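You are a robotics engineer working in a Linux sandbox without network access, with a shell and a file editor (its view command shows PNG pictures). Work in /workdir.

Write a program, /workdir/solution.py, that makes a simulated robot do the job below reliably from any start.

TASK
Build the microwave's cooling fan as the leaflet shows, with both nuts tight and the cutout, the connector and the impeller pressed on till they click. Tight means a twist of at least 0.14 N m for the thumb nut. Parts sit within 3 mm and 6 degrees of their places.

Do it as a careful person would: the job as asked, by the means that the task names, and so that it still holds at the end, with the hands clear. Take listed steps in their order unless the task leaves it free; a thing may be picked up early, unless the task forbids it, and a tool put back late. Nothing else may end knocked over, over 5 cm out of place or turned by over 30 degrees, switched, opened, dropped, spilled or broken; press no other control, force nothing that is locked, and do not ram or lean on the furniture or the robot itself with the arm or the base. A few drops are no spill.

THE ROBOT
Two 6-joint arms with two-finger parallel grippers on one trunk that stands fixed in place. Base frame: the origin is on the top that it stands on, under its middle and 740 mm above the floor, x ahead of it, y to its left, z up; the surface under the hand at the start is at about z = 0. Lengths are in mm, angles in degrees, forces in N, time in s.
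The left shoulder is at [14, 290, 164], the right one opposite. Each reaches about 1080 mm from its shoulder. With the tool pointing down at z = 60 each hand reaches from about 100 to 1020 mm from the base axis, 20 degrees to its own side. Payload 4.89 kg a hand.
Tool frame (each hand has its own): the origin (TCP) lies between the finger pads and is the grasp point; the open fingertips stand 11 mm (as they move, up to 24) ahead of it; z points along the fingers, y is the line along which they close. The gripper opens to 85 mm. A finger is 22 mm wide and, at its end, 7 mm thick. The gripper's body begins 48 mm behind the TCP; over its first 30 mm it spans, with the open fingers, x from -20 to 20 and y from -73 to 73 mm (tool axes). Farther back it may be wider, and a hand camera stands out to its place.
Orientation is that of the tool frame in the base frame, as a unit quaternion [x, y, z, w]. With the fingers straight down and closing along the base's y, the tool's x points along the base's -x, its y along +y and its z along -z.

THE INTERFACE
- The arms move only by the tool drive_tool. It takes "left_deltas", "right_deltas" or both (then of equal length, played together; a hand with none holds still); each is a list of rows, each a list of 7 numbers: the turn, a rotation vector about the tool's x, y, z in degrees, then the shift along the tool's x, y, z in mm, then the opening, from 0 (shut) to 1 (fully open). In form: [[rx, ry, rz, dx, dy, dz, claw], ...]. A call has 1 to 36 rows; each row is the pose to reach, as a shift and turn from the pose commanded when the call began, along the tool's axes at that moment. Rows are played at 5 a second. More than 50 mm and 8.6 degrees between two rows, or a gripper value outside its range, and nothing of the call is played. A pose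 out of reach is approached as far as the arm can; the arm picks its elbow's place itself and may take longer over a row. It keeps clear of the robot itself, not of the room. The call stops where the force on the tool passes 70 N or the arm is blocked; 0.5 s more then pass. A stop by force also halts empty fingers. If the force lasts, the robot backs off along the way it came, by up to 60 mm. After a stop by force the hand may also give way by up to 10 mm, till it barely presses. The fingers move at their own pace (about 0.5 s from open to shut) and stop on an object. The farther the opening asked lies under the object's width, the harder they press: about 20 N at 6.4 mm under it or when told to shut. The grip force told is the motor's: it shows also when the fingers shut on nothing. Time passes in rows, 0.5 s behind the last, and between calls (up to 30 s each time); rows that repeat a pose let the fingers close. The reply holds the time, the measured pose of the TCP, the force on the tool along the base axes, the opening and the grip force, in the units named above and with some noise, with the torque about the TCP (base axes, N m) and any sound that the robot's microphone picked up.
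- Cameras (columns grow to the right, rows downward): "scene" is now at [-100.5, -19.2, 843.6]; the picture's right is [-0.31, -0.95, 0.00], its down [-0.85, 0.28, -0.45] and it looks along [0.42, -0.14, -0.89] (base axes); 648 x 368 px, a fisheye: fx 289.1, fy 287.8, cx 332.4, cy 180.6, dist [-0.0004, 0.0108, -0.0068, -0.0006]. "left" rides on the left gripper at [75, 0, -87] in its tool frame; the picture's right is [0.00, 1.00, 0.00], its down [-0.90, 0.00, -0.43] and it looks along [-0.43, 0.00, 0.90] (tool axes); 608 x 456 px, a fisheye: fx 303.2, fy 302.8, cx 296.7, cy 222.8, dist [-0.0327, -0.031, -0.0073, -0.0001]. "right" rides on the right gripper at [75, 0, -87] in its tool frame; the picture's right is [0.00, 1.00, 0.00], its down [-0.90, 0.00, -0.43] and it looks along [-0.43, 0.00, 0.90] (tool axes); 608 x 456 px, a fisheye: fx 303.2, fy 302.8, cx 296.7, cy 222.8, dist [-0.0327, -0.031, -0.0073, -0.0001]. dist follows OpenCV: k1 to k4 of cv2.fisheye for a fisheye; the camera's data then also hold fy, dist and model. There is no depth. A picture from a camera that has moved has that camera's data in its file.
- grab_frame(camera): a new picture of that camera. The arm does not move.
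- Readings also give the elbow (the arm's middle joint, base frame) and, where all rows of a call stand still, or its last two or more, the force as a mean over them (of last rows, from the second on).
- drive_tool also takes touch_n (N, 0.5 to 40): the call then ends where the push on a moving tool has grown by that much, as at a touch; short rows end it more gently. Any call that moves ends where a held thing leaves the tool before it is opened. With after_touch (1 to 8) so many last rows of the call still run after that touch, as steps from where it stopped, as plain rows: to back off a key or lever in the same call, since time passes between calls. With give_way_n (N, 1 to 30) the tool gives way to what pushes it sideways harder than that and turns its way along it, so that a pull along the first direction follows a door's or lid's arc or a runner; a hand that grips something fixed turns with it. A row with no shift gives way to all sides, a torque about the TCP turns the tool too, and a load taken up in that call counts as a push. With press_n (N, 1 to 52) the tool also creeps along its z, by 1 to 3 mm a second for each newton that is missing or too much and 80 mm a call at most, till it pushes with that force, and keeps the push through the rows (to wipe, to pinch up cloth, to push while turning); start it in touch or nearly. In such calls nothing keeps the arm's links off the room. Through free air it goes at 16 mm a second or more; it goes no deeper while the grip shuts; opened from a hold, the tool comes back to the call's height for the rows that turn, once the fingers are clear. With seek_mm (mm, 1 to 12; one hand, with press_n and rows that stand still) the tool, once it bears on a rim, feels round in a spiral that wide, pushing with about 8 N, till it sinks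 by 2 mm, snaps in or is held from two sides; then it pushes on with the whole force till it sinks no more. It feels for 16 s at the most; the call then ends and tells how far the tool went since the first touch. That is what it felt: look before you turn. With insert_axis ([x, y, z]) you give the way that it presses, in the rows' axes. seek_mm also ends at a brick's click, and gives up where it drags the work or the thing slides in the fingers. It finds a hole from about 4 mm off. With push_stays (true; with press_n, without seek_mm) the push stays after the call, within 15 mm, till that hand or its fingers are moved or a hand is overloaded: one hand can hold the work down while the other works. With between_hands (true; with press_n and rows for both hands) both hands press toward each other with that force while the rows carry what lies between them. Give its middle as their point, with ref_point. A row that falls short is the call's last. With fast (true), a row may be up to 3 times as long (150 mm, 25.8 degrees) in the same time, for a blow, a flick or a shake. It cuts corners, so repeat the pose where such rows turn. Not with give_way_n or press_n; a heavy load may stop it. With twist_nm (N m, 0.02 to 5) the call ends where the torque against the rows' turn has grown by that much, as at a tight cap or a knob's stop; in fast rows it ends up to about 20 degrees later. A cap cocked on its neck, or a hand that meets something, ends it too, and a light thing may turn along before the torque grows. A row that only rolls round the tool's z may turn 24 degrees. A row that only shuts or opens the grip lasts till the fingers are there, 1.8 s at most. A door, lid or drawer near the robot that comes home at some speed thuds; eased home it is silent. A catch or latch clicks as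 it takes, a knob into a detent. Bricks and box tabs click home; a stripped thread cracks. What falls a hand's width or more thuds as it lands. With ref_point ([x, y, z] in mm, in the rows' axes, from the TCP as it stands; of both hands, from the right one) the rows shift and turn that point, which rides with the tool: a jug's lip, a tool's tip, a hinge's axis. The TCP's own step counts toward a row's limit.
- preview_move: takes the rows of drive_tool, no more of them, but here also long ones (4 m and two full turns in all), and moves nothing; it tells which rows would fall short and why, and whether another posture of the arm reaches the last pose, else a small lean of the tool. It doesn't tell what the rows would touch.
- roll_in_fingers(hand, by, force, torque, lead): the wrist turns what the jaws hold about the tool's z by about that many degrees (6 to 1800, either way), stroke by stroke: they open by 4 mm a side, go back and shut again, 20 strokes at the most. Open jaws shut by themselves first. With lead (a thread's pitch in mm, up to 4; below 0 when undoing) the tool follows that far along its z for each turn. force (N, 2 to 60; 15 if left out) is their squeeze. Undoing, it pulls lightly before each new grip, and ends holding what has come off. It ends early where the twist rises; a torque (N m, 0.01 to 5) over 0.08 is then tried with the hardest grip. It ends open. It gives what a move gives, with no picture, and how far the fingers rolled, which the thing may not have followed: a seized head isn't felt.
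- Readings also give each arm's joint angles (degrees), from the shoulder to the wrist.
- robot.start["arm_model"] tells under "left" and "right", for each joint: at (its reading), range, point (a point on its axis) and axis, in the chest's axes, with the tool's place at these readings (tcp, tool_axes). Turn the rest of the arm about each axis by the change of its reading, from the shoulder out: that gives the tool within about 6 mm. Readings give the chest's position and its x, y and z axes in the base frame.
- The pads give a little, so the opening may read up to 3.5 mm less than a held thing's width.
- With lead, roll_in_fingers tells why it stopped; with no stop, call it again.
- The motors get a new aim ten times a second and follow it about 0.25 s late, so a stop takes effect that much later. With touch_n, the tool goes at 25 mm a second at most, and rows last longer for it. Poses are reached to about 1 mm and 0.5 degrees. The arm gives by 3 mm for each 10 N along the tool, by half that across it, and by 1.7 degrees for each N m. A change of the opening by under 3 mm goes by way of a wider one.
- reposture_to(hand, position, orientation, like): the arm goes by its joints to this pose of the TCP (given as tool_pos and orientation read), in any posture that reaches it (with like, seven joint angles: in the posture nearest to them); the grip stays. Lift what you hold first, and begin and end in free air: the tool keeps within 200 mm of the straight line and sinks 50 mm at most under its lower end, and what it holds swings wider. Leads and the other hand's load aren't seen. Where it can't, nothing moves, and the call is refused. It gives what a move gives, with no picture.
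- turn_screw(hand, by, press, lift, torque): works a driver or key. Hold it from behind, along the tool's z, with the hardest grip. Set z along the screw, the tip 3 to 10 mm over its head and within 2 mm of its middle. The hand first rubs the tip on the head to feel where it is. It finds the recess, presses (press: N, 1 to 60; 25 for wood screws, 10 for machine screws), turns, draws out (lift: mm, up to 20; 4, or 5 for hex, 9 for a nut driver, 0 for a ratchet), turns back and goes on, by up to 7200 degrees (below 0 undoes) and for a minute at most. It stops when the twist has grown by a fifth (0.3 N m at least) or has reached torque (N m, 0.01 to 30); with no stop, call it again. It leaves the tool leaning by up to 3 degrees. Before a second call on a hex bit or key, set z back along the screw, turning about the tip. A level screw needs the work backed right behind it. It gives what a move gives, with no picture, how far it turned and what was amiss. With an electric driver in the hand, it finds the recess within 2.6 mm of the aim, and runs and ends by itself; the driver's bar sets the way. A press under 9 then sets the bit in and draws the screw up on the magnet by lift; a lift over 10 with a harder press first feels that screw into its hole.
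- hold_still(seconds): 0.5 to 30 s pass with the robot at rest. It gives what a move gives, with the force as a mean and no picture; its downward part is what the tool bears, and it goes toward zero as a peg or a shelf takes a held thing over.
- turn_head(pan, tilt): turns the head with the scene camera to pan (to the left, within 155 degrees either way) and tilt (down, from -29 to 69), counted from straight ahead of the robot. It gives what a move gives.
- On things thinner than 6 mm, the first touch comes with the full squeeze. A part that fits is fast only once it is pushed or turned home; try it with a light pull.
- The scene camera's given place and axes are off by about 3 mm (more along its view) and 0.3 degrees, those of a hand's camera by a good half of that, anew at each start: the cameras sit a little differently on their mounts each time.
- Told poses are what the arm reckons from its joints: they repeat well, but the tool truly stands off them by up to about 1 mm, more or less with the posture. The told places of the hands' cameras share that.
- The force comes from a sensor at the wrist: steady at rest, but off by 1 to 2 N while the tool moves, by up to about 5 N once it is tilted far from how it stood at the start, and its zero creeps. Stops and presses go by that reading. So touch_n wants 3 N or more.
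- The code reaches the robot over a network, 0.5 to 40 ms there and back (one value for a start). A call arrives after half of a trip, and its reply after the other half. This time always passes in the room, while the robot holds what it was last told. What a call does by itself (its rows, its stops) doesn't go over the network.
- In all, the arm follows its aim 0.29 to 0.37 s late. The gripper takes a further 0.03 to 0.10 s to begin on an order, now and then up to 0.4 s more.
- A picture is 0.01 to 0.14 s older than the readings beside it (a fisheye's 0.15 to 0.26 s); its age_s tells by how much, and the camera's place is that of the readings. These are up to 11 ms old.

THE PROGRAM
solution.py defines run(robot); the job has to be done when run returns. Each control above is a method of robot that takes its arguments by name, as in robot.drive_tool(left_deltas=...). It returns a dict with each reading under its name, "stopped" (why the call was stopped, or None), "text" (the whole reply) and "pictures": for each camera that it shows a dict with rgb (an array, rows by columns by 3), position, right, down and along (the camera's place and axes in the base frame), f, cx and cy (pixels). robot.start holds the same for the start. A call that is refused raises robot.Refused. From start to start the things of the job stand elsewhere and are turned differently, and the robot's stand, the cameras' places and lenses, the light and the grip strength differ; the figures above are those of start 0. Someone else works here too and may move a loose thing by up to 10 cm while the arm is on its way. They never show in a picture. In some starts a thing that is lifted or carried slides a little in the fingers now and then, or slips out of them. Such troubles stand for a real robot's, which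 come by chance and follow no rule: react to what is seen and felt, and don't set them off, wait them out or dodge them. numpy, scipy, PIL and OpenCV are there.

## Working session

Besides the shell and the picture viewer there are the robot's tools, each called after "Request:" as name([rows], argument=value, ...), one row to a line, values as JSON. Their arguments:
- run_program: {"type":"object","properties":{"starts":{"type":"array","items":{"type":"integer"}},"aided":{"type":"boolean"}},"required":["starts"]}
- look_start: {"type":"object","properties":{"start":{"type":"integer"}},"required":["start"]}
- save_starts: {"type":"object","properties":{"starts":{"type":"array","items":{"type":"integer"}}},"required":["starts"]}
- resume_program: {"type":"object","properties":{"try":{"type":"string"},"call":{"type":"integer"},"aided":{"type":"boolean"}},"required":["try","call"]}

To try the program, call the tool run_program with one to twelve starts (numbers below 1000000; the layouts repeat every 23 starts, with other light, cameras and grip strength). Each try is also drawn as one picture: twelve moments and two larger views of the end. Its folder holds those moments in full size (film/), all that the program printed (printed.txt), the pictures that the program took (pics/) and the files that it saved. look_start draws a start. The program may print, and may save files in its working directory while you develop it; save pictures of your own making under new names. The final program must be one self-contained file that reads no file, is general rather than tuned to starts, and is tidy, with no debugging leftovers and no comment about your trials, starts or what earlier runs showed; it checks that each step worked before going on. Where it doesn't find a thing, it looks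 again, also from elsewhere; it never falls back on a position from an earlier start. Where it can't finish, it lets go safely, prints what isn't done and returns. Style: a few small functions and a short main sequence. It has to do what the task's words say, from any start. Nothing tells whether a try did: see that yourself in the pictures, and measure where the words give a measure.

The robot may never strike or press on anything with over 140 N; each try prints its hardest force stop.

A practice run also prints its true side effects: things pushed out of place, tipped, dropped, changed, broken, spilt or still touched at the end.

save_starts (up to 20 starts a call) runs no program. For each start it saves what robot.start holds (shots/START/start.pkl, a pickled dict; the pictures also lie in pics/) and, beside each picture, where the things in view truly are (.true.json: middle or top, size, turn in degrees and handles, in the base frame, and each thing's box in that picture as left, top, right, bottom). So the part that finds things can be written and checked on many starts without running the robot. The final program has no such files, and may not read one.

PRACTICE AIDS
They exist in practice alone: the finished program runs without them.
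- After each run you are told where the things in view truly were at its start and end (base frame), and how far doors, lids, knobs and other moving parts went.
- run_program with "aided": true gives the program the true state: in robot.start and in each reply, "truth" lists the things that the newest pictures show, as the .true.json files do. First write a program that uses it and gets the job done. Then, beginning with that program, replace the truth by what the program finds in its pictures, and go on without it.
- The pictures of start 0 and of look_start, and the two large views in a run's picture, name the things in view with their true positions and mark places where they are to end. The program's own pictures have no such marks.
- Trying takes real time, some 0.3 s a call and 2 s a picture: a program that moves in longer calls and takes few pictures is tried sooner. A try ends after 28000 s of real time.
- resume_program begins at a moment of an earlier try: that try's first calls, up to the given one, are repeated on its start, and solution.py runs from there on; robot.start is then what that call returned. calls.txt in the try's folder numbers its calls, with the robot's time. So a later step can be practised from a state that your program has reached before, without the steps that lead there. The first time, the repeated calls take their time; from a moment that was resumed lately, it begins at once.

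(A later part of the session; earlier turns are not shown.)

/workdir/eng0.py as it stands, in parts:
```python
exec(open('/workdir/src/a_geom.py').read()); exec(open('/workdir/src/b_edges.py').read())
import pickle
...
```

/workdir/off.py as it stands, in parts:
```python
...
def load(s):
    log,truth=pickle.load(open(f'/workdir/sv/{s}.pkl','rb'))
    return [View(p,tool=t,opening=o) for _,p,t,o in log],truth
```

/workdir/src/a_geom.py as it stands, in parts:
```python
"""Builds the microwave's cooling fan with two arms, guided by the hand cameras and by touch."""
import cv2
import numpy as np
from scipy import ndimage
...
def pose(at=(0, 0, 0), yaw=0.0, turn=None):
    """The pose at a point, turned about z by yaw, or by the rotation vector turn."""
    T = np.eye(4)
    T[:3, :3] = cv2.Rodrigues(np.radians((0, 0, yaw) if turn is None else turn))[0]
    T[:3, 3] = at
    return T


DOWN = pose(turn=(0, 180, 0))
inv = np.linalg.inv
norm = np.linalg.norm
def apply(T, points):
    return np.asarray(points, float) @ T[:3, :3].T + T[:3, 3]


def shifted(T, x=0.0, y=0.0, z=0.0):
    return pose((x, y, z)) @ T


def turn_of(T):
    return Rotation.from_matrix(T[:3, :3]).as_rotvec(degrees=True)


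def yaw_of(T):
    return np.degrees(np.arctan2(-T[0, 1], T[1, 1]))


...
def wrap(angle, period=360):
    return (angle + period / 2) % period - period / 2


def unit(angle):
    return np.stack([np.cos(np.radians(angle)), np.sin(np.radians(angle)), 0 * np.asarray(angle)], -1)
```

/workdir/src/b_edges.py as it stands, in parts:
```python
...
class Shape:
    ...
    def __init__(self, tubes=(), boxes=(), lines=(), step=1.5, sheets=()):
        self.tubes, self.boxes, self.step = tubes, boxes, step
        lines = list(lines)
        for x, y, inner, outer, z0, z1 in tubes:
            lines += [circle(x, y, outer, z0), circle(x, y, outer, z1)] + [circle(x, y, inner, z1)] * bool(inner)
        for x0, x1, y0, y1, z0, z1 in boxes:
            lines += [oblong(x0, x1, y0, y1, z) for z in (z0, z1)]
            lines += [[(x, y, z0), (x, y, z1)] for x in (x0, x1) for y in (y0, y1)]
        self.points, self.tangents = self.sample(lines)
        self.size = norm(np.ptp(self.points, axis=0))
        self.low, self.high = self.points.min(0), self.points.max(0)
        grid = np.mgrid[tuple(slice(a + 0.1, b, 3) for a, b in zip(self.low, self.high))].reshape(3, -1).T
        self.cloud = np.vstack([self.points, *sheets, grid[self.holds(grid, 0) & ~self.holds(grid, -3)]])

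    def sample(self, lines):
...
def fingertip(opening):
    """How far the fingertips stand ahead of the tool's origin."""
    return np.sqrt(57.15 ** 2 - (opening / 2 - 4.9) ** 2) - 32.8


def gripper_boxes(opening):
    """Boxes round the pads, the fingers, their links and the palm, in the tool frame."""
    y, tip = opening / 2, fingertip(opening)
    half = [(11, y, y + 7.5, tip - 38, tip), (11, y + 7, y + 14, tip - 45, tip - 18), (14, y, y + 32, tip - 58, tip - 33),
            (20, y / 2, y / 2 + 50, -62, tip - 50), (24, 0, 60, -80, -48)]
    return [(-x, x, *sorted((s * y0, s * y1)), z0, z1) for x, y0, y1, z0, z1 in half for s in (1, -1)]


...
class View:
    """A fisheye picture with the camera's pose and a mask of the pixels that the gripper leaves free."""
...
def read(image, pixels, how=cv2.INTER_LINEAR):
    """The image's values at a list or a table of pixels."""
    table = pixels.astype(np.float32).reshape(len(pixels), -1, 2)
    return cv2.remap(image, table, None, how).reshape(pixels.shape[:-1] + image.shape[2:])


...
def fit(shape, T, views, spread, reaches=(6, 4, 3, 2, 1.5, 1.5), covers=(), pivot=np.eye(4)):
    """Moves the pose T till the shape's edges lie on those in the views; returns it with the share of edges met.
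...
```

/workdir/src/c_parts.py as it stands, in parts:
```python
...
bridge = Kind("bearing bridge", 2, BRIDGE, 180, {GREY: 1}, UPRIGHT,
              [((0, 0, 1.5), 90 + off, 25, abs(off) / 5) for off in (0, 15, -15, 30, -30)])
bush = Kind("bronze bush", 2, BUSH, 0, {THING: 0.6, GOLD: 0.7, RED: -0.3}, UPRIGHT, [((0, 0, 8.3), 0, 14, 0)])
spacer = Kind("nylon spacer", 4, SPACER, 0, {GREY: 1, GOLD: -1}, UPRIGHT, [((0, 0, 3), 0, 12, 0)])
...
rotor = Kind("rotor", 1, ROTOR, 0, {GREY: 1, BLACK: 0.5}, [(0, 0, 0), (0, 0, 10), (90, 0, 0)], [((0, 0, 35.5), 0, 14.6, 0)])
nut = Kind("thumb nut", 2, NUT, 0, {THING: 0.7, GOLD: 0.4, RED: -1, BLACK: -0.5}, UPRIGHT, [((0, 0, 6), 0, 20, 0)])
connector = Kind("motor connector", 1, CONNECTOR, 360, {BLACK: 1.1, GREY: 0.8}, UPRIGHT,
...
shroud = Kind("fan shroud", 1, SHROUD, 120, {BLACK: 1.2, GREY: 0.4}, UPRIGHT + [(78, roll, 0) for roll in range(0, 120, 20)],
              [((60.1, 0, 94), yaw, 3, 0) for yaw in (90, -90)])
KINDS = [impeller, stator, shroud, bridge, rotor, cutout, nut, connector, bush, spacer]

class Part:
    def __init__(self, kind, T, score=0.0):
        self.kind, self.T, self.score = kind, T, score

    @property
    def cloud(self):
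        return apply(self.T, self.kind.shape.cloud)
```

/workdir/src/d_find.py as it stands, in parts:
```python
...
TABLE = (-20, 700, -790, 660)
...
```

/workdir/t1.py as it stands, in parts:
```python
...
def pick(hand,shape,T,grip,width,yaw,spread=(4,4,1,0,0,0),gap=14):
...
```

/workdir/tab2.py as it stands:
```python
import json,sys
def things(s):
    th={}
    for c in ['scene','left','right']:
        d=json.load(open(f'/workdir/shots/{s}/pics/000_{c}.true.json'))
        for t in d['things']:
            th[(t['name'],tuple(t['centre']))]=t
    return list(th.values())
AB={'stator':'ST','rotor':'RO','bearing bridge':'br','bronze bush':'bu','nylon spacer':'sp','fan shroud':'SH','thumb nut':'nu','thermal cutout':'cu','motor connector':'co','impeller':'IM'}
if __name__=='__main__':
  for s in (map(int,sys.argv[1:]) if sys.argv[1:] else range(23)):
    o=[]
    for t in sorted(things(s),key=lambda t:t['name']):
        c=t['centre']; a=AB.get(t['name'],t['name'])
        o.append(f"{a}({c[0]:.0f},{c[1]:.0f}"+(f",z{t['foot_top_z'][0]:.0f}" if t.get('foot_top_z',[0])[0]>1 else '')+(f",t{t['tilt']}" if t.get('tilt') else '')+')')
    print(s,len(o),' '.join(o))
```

View /workdir/v/a.png

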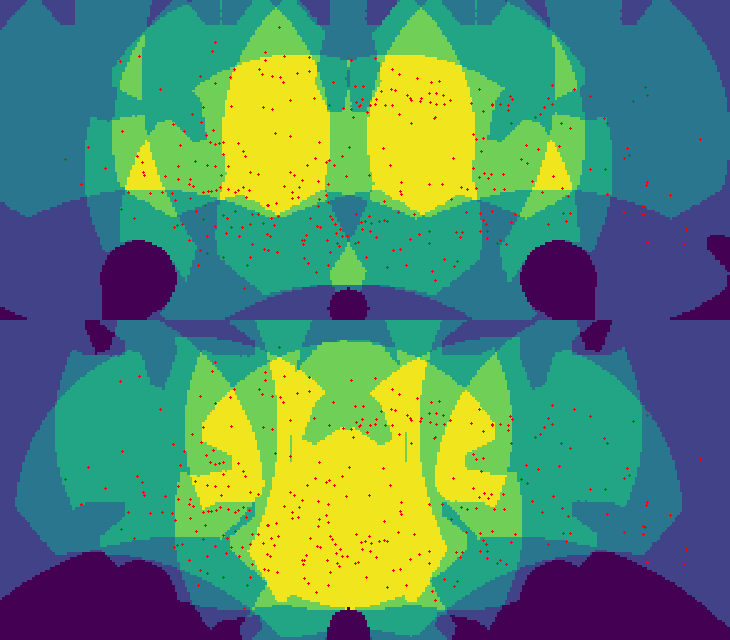

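```bash
cd /workdir; mkdir -p old; cp -r src old/src_v0; cat > src/e_hand.py <<'E'
# ---------------------------------------------------------------- room to move

BODY = [(-42, 42, -42, 42, -190, -80), (40, 100, -28, 28, -120, -66), (-60, 60, -60, 60, -305, -180)]
MARGINS = (1, 2, 4, 8, 14)


def skin(box, step):
    """Points all over the faces of a box."""
    grid = np.stack(np.meshgrid(*(np.linspace(a, b, int((b - a) / step) + 2) for a, b in zip(box[::2], box[1::2]))), -1)
    return grid[((grid == box[::2]) | (grid == box[1::2])).any(-1)]


@functools.lru_cache(None)
def hand_points(opening):
    """Points on the fingertips, and on the rest of the hand, in the tool frame."""
    boxes = gripper_boxes(opening)
    return (np.vstack([skin(box, 3.5) for box in boxes[:4]]),
            np.vstack([skin(box, 8) for box in boxes[4:]] + [skin(box, 14) for box in BODY]))


def placed(poses, points):
    """The points at each of the poses."""
    poses = np.array(poses)
    return points @ poses[:, :3, :3].transpose(0, 2, 1) + poses[:, None, :3, 3]


class Relief:
    """The heights of what stands on the table, in cells of 1 mm, grown sideways by each of the margins."""

    def __init__(self, clouds):
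        heights = np.zeros((TABLE[1] - TABLE[0], TABLE[3] - TABLE[2]), np.float32)
        self.last = np.array(heights.shape) - 1
        for cloud in clouds:
            np.maximum.at(heights, self.cells(cloud), cloud[:, 2])
        self.grown = {}
        for margin, more in zip(MARGINS, np.diff(MARGINS, prepend=0)):
            disc = cv2.getStructuringElement(cv2.MORPH_ELLIPSE, (2 * more + 1,) * 2)
            heights = self.grown[margin] = cv2.dilate(heights, disc)

    def cells(self, points):
        return tuple(np.rint(points[..., k] - TABLE[2 * k]).astype(int).clip(0, self.last[k]) for k in (0, 1))

    def depth(self, points, margin, floor=0):
        """How deep the points lie under the relief at the worst."""
        return (np.maximum(self.grown[margin][self.cells(points)], floor) - points[..., 2]).max(-1)

    def room(self, tools, opening):
        """For each tool pose: the widest margin that the hand keeps there, or 0 if it does not fit."""
        tips, rest = (placed(tools, points) for points in hand_points(round(opening)))
        return np.max([margin * ((self.depth(tips, margin) < -0.4) & (self.depth(rest, wider) < -4))
                       for margin, wider in zip(MARGINS, (4, 8, 14, 14))], 0)


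# ---------------------------------------------------------------- the hands

OFFSET = 133.3  # how far the wrist stands to the side of the plane in which an arm folds
WRIST = (0, 0, -242)  # the wrist's centre in the tool frame
SHOULDER = np.array([(x, y, 160 - np.sqrt(62 ** 2 - x * x)) for x in range(-60, 61, 8) for y in range(80, 205, 8)])


class Trouble(Exception):
    """A step did not work out."""


def line(A, B, step=42.0):
    """Poses from A to B along a straight line, no farther apart than a row may be."""
    shift, turn = B[:3, 3] - A[:3, 3], turn_of(inv(A) @ B)
    count = int(max(norm(shift) / step, norm(turn) / 8.2)) + 1
    return [shifted(A @ pose(turn=turn * k / count), *(shift * k / count)) for k in range(1, count + 1)]


def through(poses, step=48.0):
    return [T for A, B in zip(poses, poses[1:]) for T in line(A, B, step)]


class Hand:
    """One arm with its gripper and its camera. The pose of its load is kept in the tool frame."""

    def __init__(self, robot, name):
        self.robot, self.name = robot, name
        self.side = 1 if name == "left" else -1
        self.foot = np.array(robot.start["arm_model"][name]["point"][0][:2])
        self.home = self.tool_at([35 * self.side, 560, 640, 0, 0, 0, 0])
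        self.mount = np.eye(4)
        self.base = self.load = None
        self.clicked = False
        self.note(robot.start)
        self.aim = self.opening

    def note(self, reply):
        turn = Rotation.from_quat(reply[self.name + "_orientation"]).as_rotvec(degrees=True)
        self.tool = pose(reply[self.name + "_tool_pos"], turn=turn)
        self.opening = reply[self.name + "_opening"]
        self.clicked |= any(sound in str(reply.get("heard")) for sound in ("snap", "click"))
        return reply

    def rows(self, poses):
        deltas = [inv(self.tool) @ T for T in poses]
        claw = np.clip(self.aim / 85, 0, 1)
        return {self.name + "_deltas": [[*map(float, (*turn_of(D), *D[:3, 3], claw))] for D in deltas]}

    def drive(self, poses, opening=None, **options):
        """Plays the poses; tells whether the hand got through them all."""
        self.aim = self.aim if opening is None else opening
        for k in range(0, len(poses), 36):
            reply = self.note(self.robot.drive_tool(**self.rows(poses[k:k + 36]), **options))
            if reply["stopped"] or "out of reach" in reply["text"]:
                return False
        return True

    def move(self, goal, step=42.0, **options):
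        return self.drive(line(self.tool, goal, step), **options)

    def grip(self, opening):
        self.drive([self.tool] * 2, opening)

    def press(self, force, **options):
        """Pushes straight down, however the tool leans."""
        self.drive([self.tool] * 3, press_n=force, insert_axis=(-self.tool[2, :3]).tolist(), **options)

    def can_reach(self, poses):
        picked = poses[::-1][::len(poses) // 36 + 1][::-1]
        return "every row is in reach" in self.robot.preview_move(**self.rows(picked))["text"]

    def look(self):
        time.sleep(0.35)
        reply = self.note(self.robot.grab_frame(camera=self.name))
        return View(reply["pictures"][self.name], self.mount, self.tool, self.opening)

    def stance(self, T):
        """A tool pose as the arm's heading, the wrist's reach and height, its roll, and the tool's lean."""
        x, y, z = apply(T, WRIST) - (*self.foot, 0)
        reach = np.sqrt(max(x * x + y * y - OFFSET ** 2, 1))
        heading = np.degrees(np.arctan2(y, x) + self.side * np.arctan2(OFFSET, reach))
        heading = wrap(heading - 30 * self.side) + 30 * self.side
        yaw = yaw_of(T)
        return np.array([heading, reach, z, wrap(yaw - heading), *turn_of(pose(yaw=-yaw) @ T @ DOWN)])

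    def tool_at(self, stance):
        heading, reach, z, roll, *lean = stance
        wrist = (*self.foot, z) + reach * unit(heading) + OFFSET * unit(heading - 90 * self.side)
        return pose(wrist, heading + roll) @ pose(turn=lean) @ DOWN @ inv(pose(WRIST))

    def sweep(self, A, B):
        """Poses from A to B that swing round the arm's foot and keep the wrist off its stops."""
        a, b = self.stance(A), self.stance(B)
        fine = [self.tool_at(a + f * (b - a)) for f in np.linspace(0, 1, 9)]
        steps = [inv(P) @ Q for P, Q in zip(fine, fine[1:])]
        count = int(8 * max(max(norm(D[:3, 3]) / 40, norm(turn_of(D)) / 7.8) for D in steps)) + 1
        return [self.tool_at(a + k / count * (b - a)) for k in range(count + 1)]

    def shoulder_clears(self, heading, relief):
        """Whether the shoulder's housing passes over everything as the arm turns to this heading."""
        turns = [pose((*self.foot, 0), yaw) for yaw in np.linspace(0, heading, 6)]
        return relief.depth(placed(turns, SHOULDER * (1, -self.side, 1)), 4).max() < 0

    def lifts(self, poses, relief):
        """How far each pose has to be raised for the hand and its load to pass well over everything."""
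        points = [*hand_points(round(max(self.aim, self.opening)))] + ([self.load.cloud] if self.load else [])
        return (relief.depth(placed(poses, np.vstack(points)), 14, floor=20) + 18).clip(0)

    def route(self, start, goal, relief):
        """Poses that rise from the start, swing over the goal and sink to it."""
        path = self.sweep(start, goal)
        lifts = ndimage.maximum_filter1d(self.lifts(path, relief), 3)
        return through([start] + [shifted(T, z=lift) for T, lift in zip(path, lifts)] + [goal])

    def travel(self, goal, relief):
        arrived = self.drive(self.route(self.tool, goal, relief))
        self.check_load()
        if not arrived:
            raise Trouble(f"the {self.name} arm did not get through")

    def look_from(self, goal, relief):
        self.travel(shifted(goal, z=self.lifts([goal], relief)[0]), relief)
        return self.look()

    def check_load(self):
        if self.load and self.opening < 0.55 * self.load.width:
            lost, self.load = self.load, None
            raise Lost(Part(lost.kind, self.tool @ lost.T), "has slipped from the fingers")

    def let_go(self, width):
        """Opens the fingers a little wider than this and draws them up."""
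        self.grip(min(width + 7, 85))
        self.load = None
        self.drive(line(self.tool, shifted(self.tool, z=20), 7))


class Lost(Trouble):
    """A part is no longer where it was thought to be."""

    def __init__(self, part, what):
        super().__init__(f"a {part.kind.name} {what}")
        self.part = part


E
cat > src/f_plan.py <<'E'
# ---------------------------------------------------------------- choosing a grasp

Plan = collections.namedtuple("Plan", "cost hand part hold width opening pick seat")


def grasp(point, yaw, width, lean):
    """The tool's pose in the part's frame. A leaning finger takes the part with its lower corner."""
    aside = 7 * np.clip(lean / 30, -1, 1)
    lift = (11 - abs(aside)) * abs(np.sin(np.radians(lean)))
    return (shifted(pose(point, yaw), z=lift) @ pose(turn=(0, lean, 0)) @ pose((-aside, 0, 0))
            @ DOWN @ pose((0, 0, -fingertip(width))))


def rated(hand, places, hold, opening, relief):
    """Those of a part's poses at which the hand can hold it so, each after its cost, the best first."""
    stances = [(T, hand.stance(T @ hold)) for T in places if (T @ hold)[2, 2] < -0.45]
    stances = [(T, stance) for T, stance in stances if 200 < stance[1] < 800 and abs(stance[3]) < 160]
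    rooms = relief.room([T @ hold for T, _ in stances], opening) if stances else []
    good = [(16 / room + abs(roll) / 100 + norm(lean) / 5 + max(reach - 450, 0) / 50 + max(250 - reach, 0) / 10, T)
            for room, (T, (heading, reach, _, roll, *lean)) in zip(rooms, stances)
            if room and hand.shoulder_clears(heading, relief)]
    return sorted(good, key=lambda pair: pair[0])


def plans(hand, part, seats, relief, leans=(0, 15, -15, 30, -30, 45, -45)):
    """Ways for the hand to take the part and to set it on one of the seats, which the relief leaves free."""
    found, spins = [], part.kind.spins
    for (point, yaw, width, cost), lean in itertools.product(part.kind.grips, leans):
        hold = grasp(point, yaw, width, lean)
        picks = [(price + extra, T, opening) for opening, extra in ((min(width + 13, 85), 0), (width + 6, 6))
                 for price, T in rated(hand, [part.T @ spin for spin in spins], hold, opening, relief)[:4]]
        puts = rated(hand, [seat @ spin for seat in seats for spin in spins], hold, width + 7, relief) if picks else []
        found += [Plan(cost + a + b + 15 * part.failures(T @ hold), hand, part, hold, width, opening, T @ hold, seat)
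                  for a, T, opening in picks for b, seat in puts[:1]]
    return found


def feasible(plan, relief):
    """Whether the arm can follow the plan, with some reach to spare."""
    hand, put = plan.hand, plan.seat @ plan.hold
    inward = (*hand.foot, 0) - plan.pick[:3, 3] * (1, 1, 0)
    spare = shifted(plan.pick, *(8 * inward / norm(inward) - (0, 0, 2)))
    high = shifted(plan.pick, z=110)
    return hand.can_reach(hand.route(hand.tool, high, relief)[::2] + [high, plan.pick, spare]
                          + hand.route(plan.pick, put, relief)[::2] + [put])


E
python3 - <<'E'
s=open('/workdir/src/a_geom.py').read()
s=s.replace("import cv2\n","import collections\nimport functools\nimport itertools\nimport time\n\nimport cv2\n")
open('/workdir/src/a_geom.py','w').write(s)
s=open('/workdir/src/c_parts.py').read()
a=s.index('class Part:')
s=s[:a]+'''class Part:
    """One part: its pose, how surely it was seen, the width by which it is held, and grasps that failed on it."""

    def __init__(self, kind, T, score=0.0, width=0.0):
        self.kind, self.T, self.score, self.width, self.failed = kind, T, score, width, []

    @property
    def cloud(self):
        return apply(self.T, self.kind.shape.cloud)

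    @property
    def middle(self):
        return apply(self.T, self.kind.shape.middle)

    def failures(self, tool):
        return sum(norm(turn_of(inv(T) @ tool)) < 20 for T in self.failed)


'''
s=s.replace("""[((0, 0, 1.5), 90 + off, 25, abs(off) / 5) for off in (0, 15, -15, 30, -30)])""","""[((0, 0, 1.8), 0, 76, 0)] + [((0, 0, 1.8), 90 + off, 25, 6 + abs(off) / 5) for off in (0, 25, -25)])""")
s=s.replace("[((0, 0, 8.3), 0, 14, 0)]","[((0, 0, 6.5), 0, 14, 0)]").replace("[((0, 0, 6), 0, 20, 0)]","[((0, 0, 8.5), 0, 20, 0)]")
s=s.replace("[((60.1, 0, 94), yaw, 3, 0) for yaw in (90, -90)]","[(60.1 * unit(angle) + (0, 0, 95.5), angle + yaw, 2.5, abs(angle) / 10)\n               for angle in (0, 15, -15, 30, -30) for yaw in (90, -90)]")
open('/workdir/src/c_parts.py','w').write(s)
s=open('/workdir/src/b_edges.py').read()
s=s.replace("""        self.low, self.high = self.points.min(0), self.points.max(0)
        grid = np.mgrid[tuple(slice(a + 0.1, b, 3) for a, b in zip(self.low, self.high))].reshape(3, -1).T
""","""        self.low, self.high = self.points.min(0), self.points.max(0)
        self.middle = (self.low + self.high) / 2
        grid = np.mgrid[tuple(slice(a + 0.1, b, 3) for a, b in zip(self.low, self.high))].reshape(3, -1).T
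""")
open('/workdir/src/b_edges.py','w').write(s)
E
grep -n "heard" runs/020_start22/calls.txt | head -3; python3 - <<'E'
import pickle
d=pickle.load(open('/workdir/shots/2/start.pkl','rb')); print(d.keys())
import sys; sys.path.insert(0,'/workdir')
import tab2
for s in (2,10,11,20,8,3,0):
    print(s,[(t['name'],t['centre'],t.get('yaw'),t.get('tilt'),t.get('foot_top_z')) for t in tab2.things(s) if t['name'] in('fan shroud','rotor','impeller','stator')])
E
```

```text
dict_keys(['stopped', 'text', 'time', 'left_tool_pos', 'left_orientation', 'left_wrist_force', 'left_ft_torque', 'left_opening', 'left_grasp_force', 'left_joint angles', 'left_elbow', 'right_tool_pos', 'right_orientation', 'right_wrist_force', 'right_ft_torque', 'right_opening', 'right_grasp_force', 'right_joint angles', 'right_elbow', 'chest position', 'chest axes', 'head pan, tilt', 'pictures', 'arm_model'])
2 [('stator', [295.0, 414.0, 17.0], -34.0, 10, [-8.0, 42.0]), ('rotor', [356.0, 330.0, 38.0], 106.0, 0, [0.0, 76.0]), ('fan shroud', [245.0, -224.0, 51.0], -114.0, 78, [-49.0, 152.0]), ('impeller', [423.0, 70.0, 20.0], 31.0, 19, [-23.0, 64.0])]
10 [('stator', [347.0, 118.0, 28.0], 136.0, 14, [-3.0, 58.0]), ('rotor', [233.0, 354.0, 15.0], 58.0, 90, [-3.0, 32.0]), ('fan shroud', [280.0, -482.0, 52.0], 54.0, 0, [0.0, 104.0]), ('impeller', [441.0, -260.0, 20.0], -110.0, 0, [0.0, 40.0])]
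11 [('stator', [176.0, -31.0, 25.0], 109.0, 8, [-1.0, 50.0]), ('rotor', [241.0, 242.0, 38.0], -94.0, 0, [0.0, 76.0]), ('fan shroud', [195.0, -549.0, 52.0], 35.0, 0, [0.0, 104.0]), ('impeller', [391.0, -99.0, 21.0], 158.0, 17, [-17.0, 60.0])]
20 [('stator', [416.0, -142.0, 22.0], 99.0, 13, [-8.0, 52.0]), ('rotor', [209.0, 163.0, 38.0], 110.0, 0, [0.0, 76.0]), ('fan shroud', [322.0, -556.0, 52.0], 92.0, 0, [0.0, 104.0]), ('impeller', [190.0, -130.0, 21.0], -22.0, 17, [-18.0, 60.0])]
8 [('stator', [169.0, 151.0, 17.0], -4.0, 10, [-8.0, 42.0]), ('rotor', [333.0, 260.0, 48.0], -120.0, 0, [10.0, 86.0]), ('fan shroud', [230.0, -515.0, 52.0], 43.0, 0, [0.0, 104.0]), ('impeller', [421.0, -26.0, 20.0], 95.0, 1, [-1.0, 41.0])]
3 [('stator', [306.0, 209.0, 19.0], 137.0, 2, [0.0, 39.0]), ('rotor', [419.0, 119.0, 48.0], 169.0, 0, [10.0, 86.0]), ('fan shroud', [190.0, -587.0, 52.0], 83.0, 0, [0.0, 104.0]), ('impeller', [441.0, -449.0, 20.0], 10.0, 0, [0.0, 40.0])]
0 [('stator', [335.0, 60.0, 26.0], -101.0, 18, [-4.0, 55.0]), ('rotor', [374.0, 297.0, 38.0], 46.0, 0, [0.0, 76.0]), ('fan shroud', [281.0, -512.0, 52.0], 162.0, 0, [0.0, 104.0]), ('impeller', [301.0, -343.0, 30.0], -107.0, 0, [10.0, 50.0])]
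```

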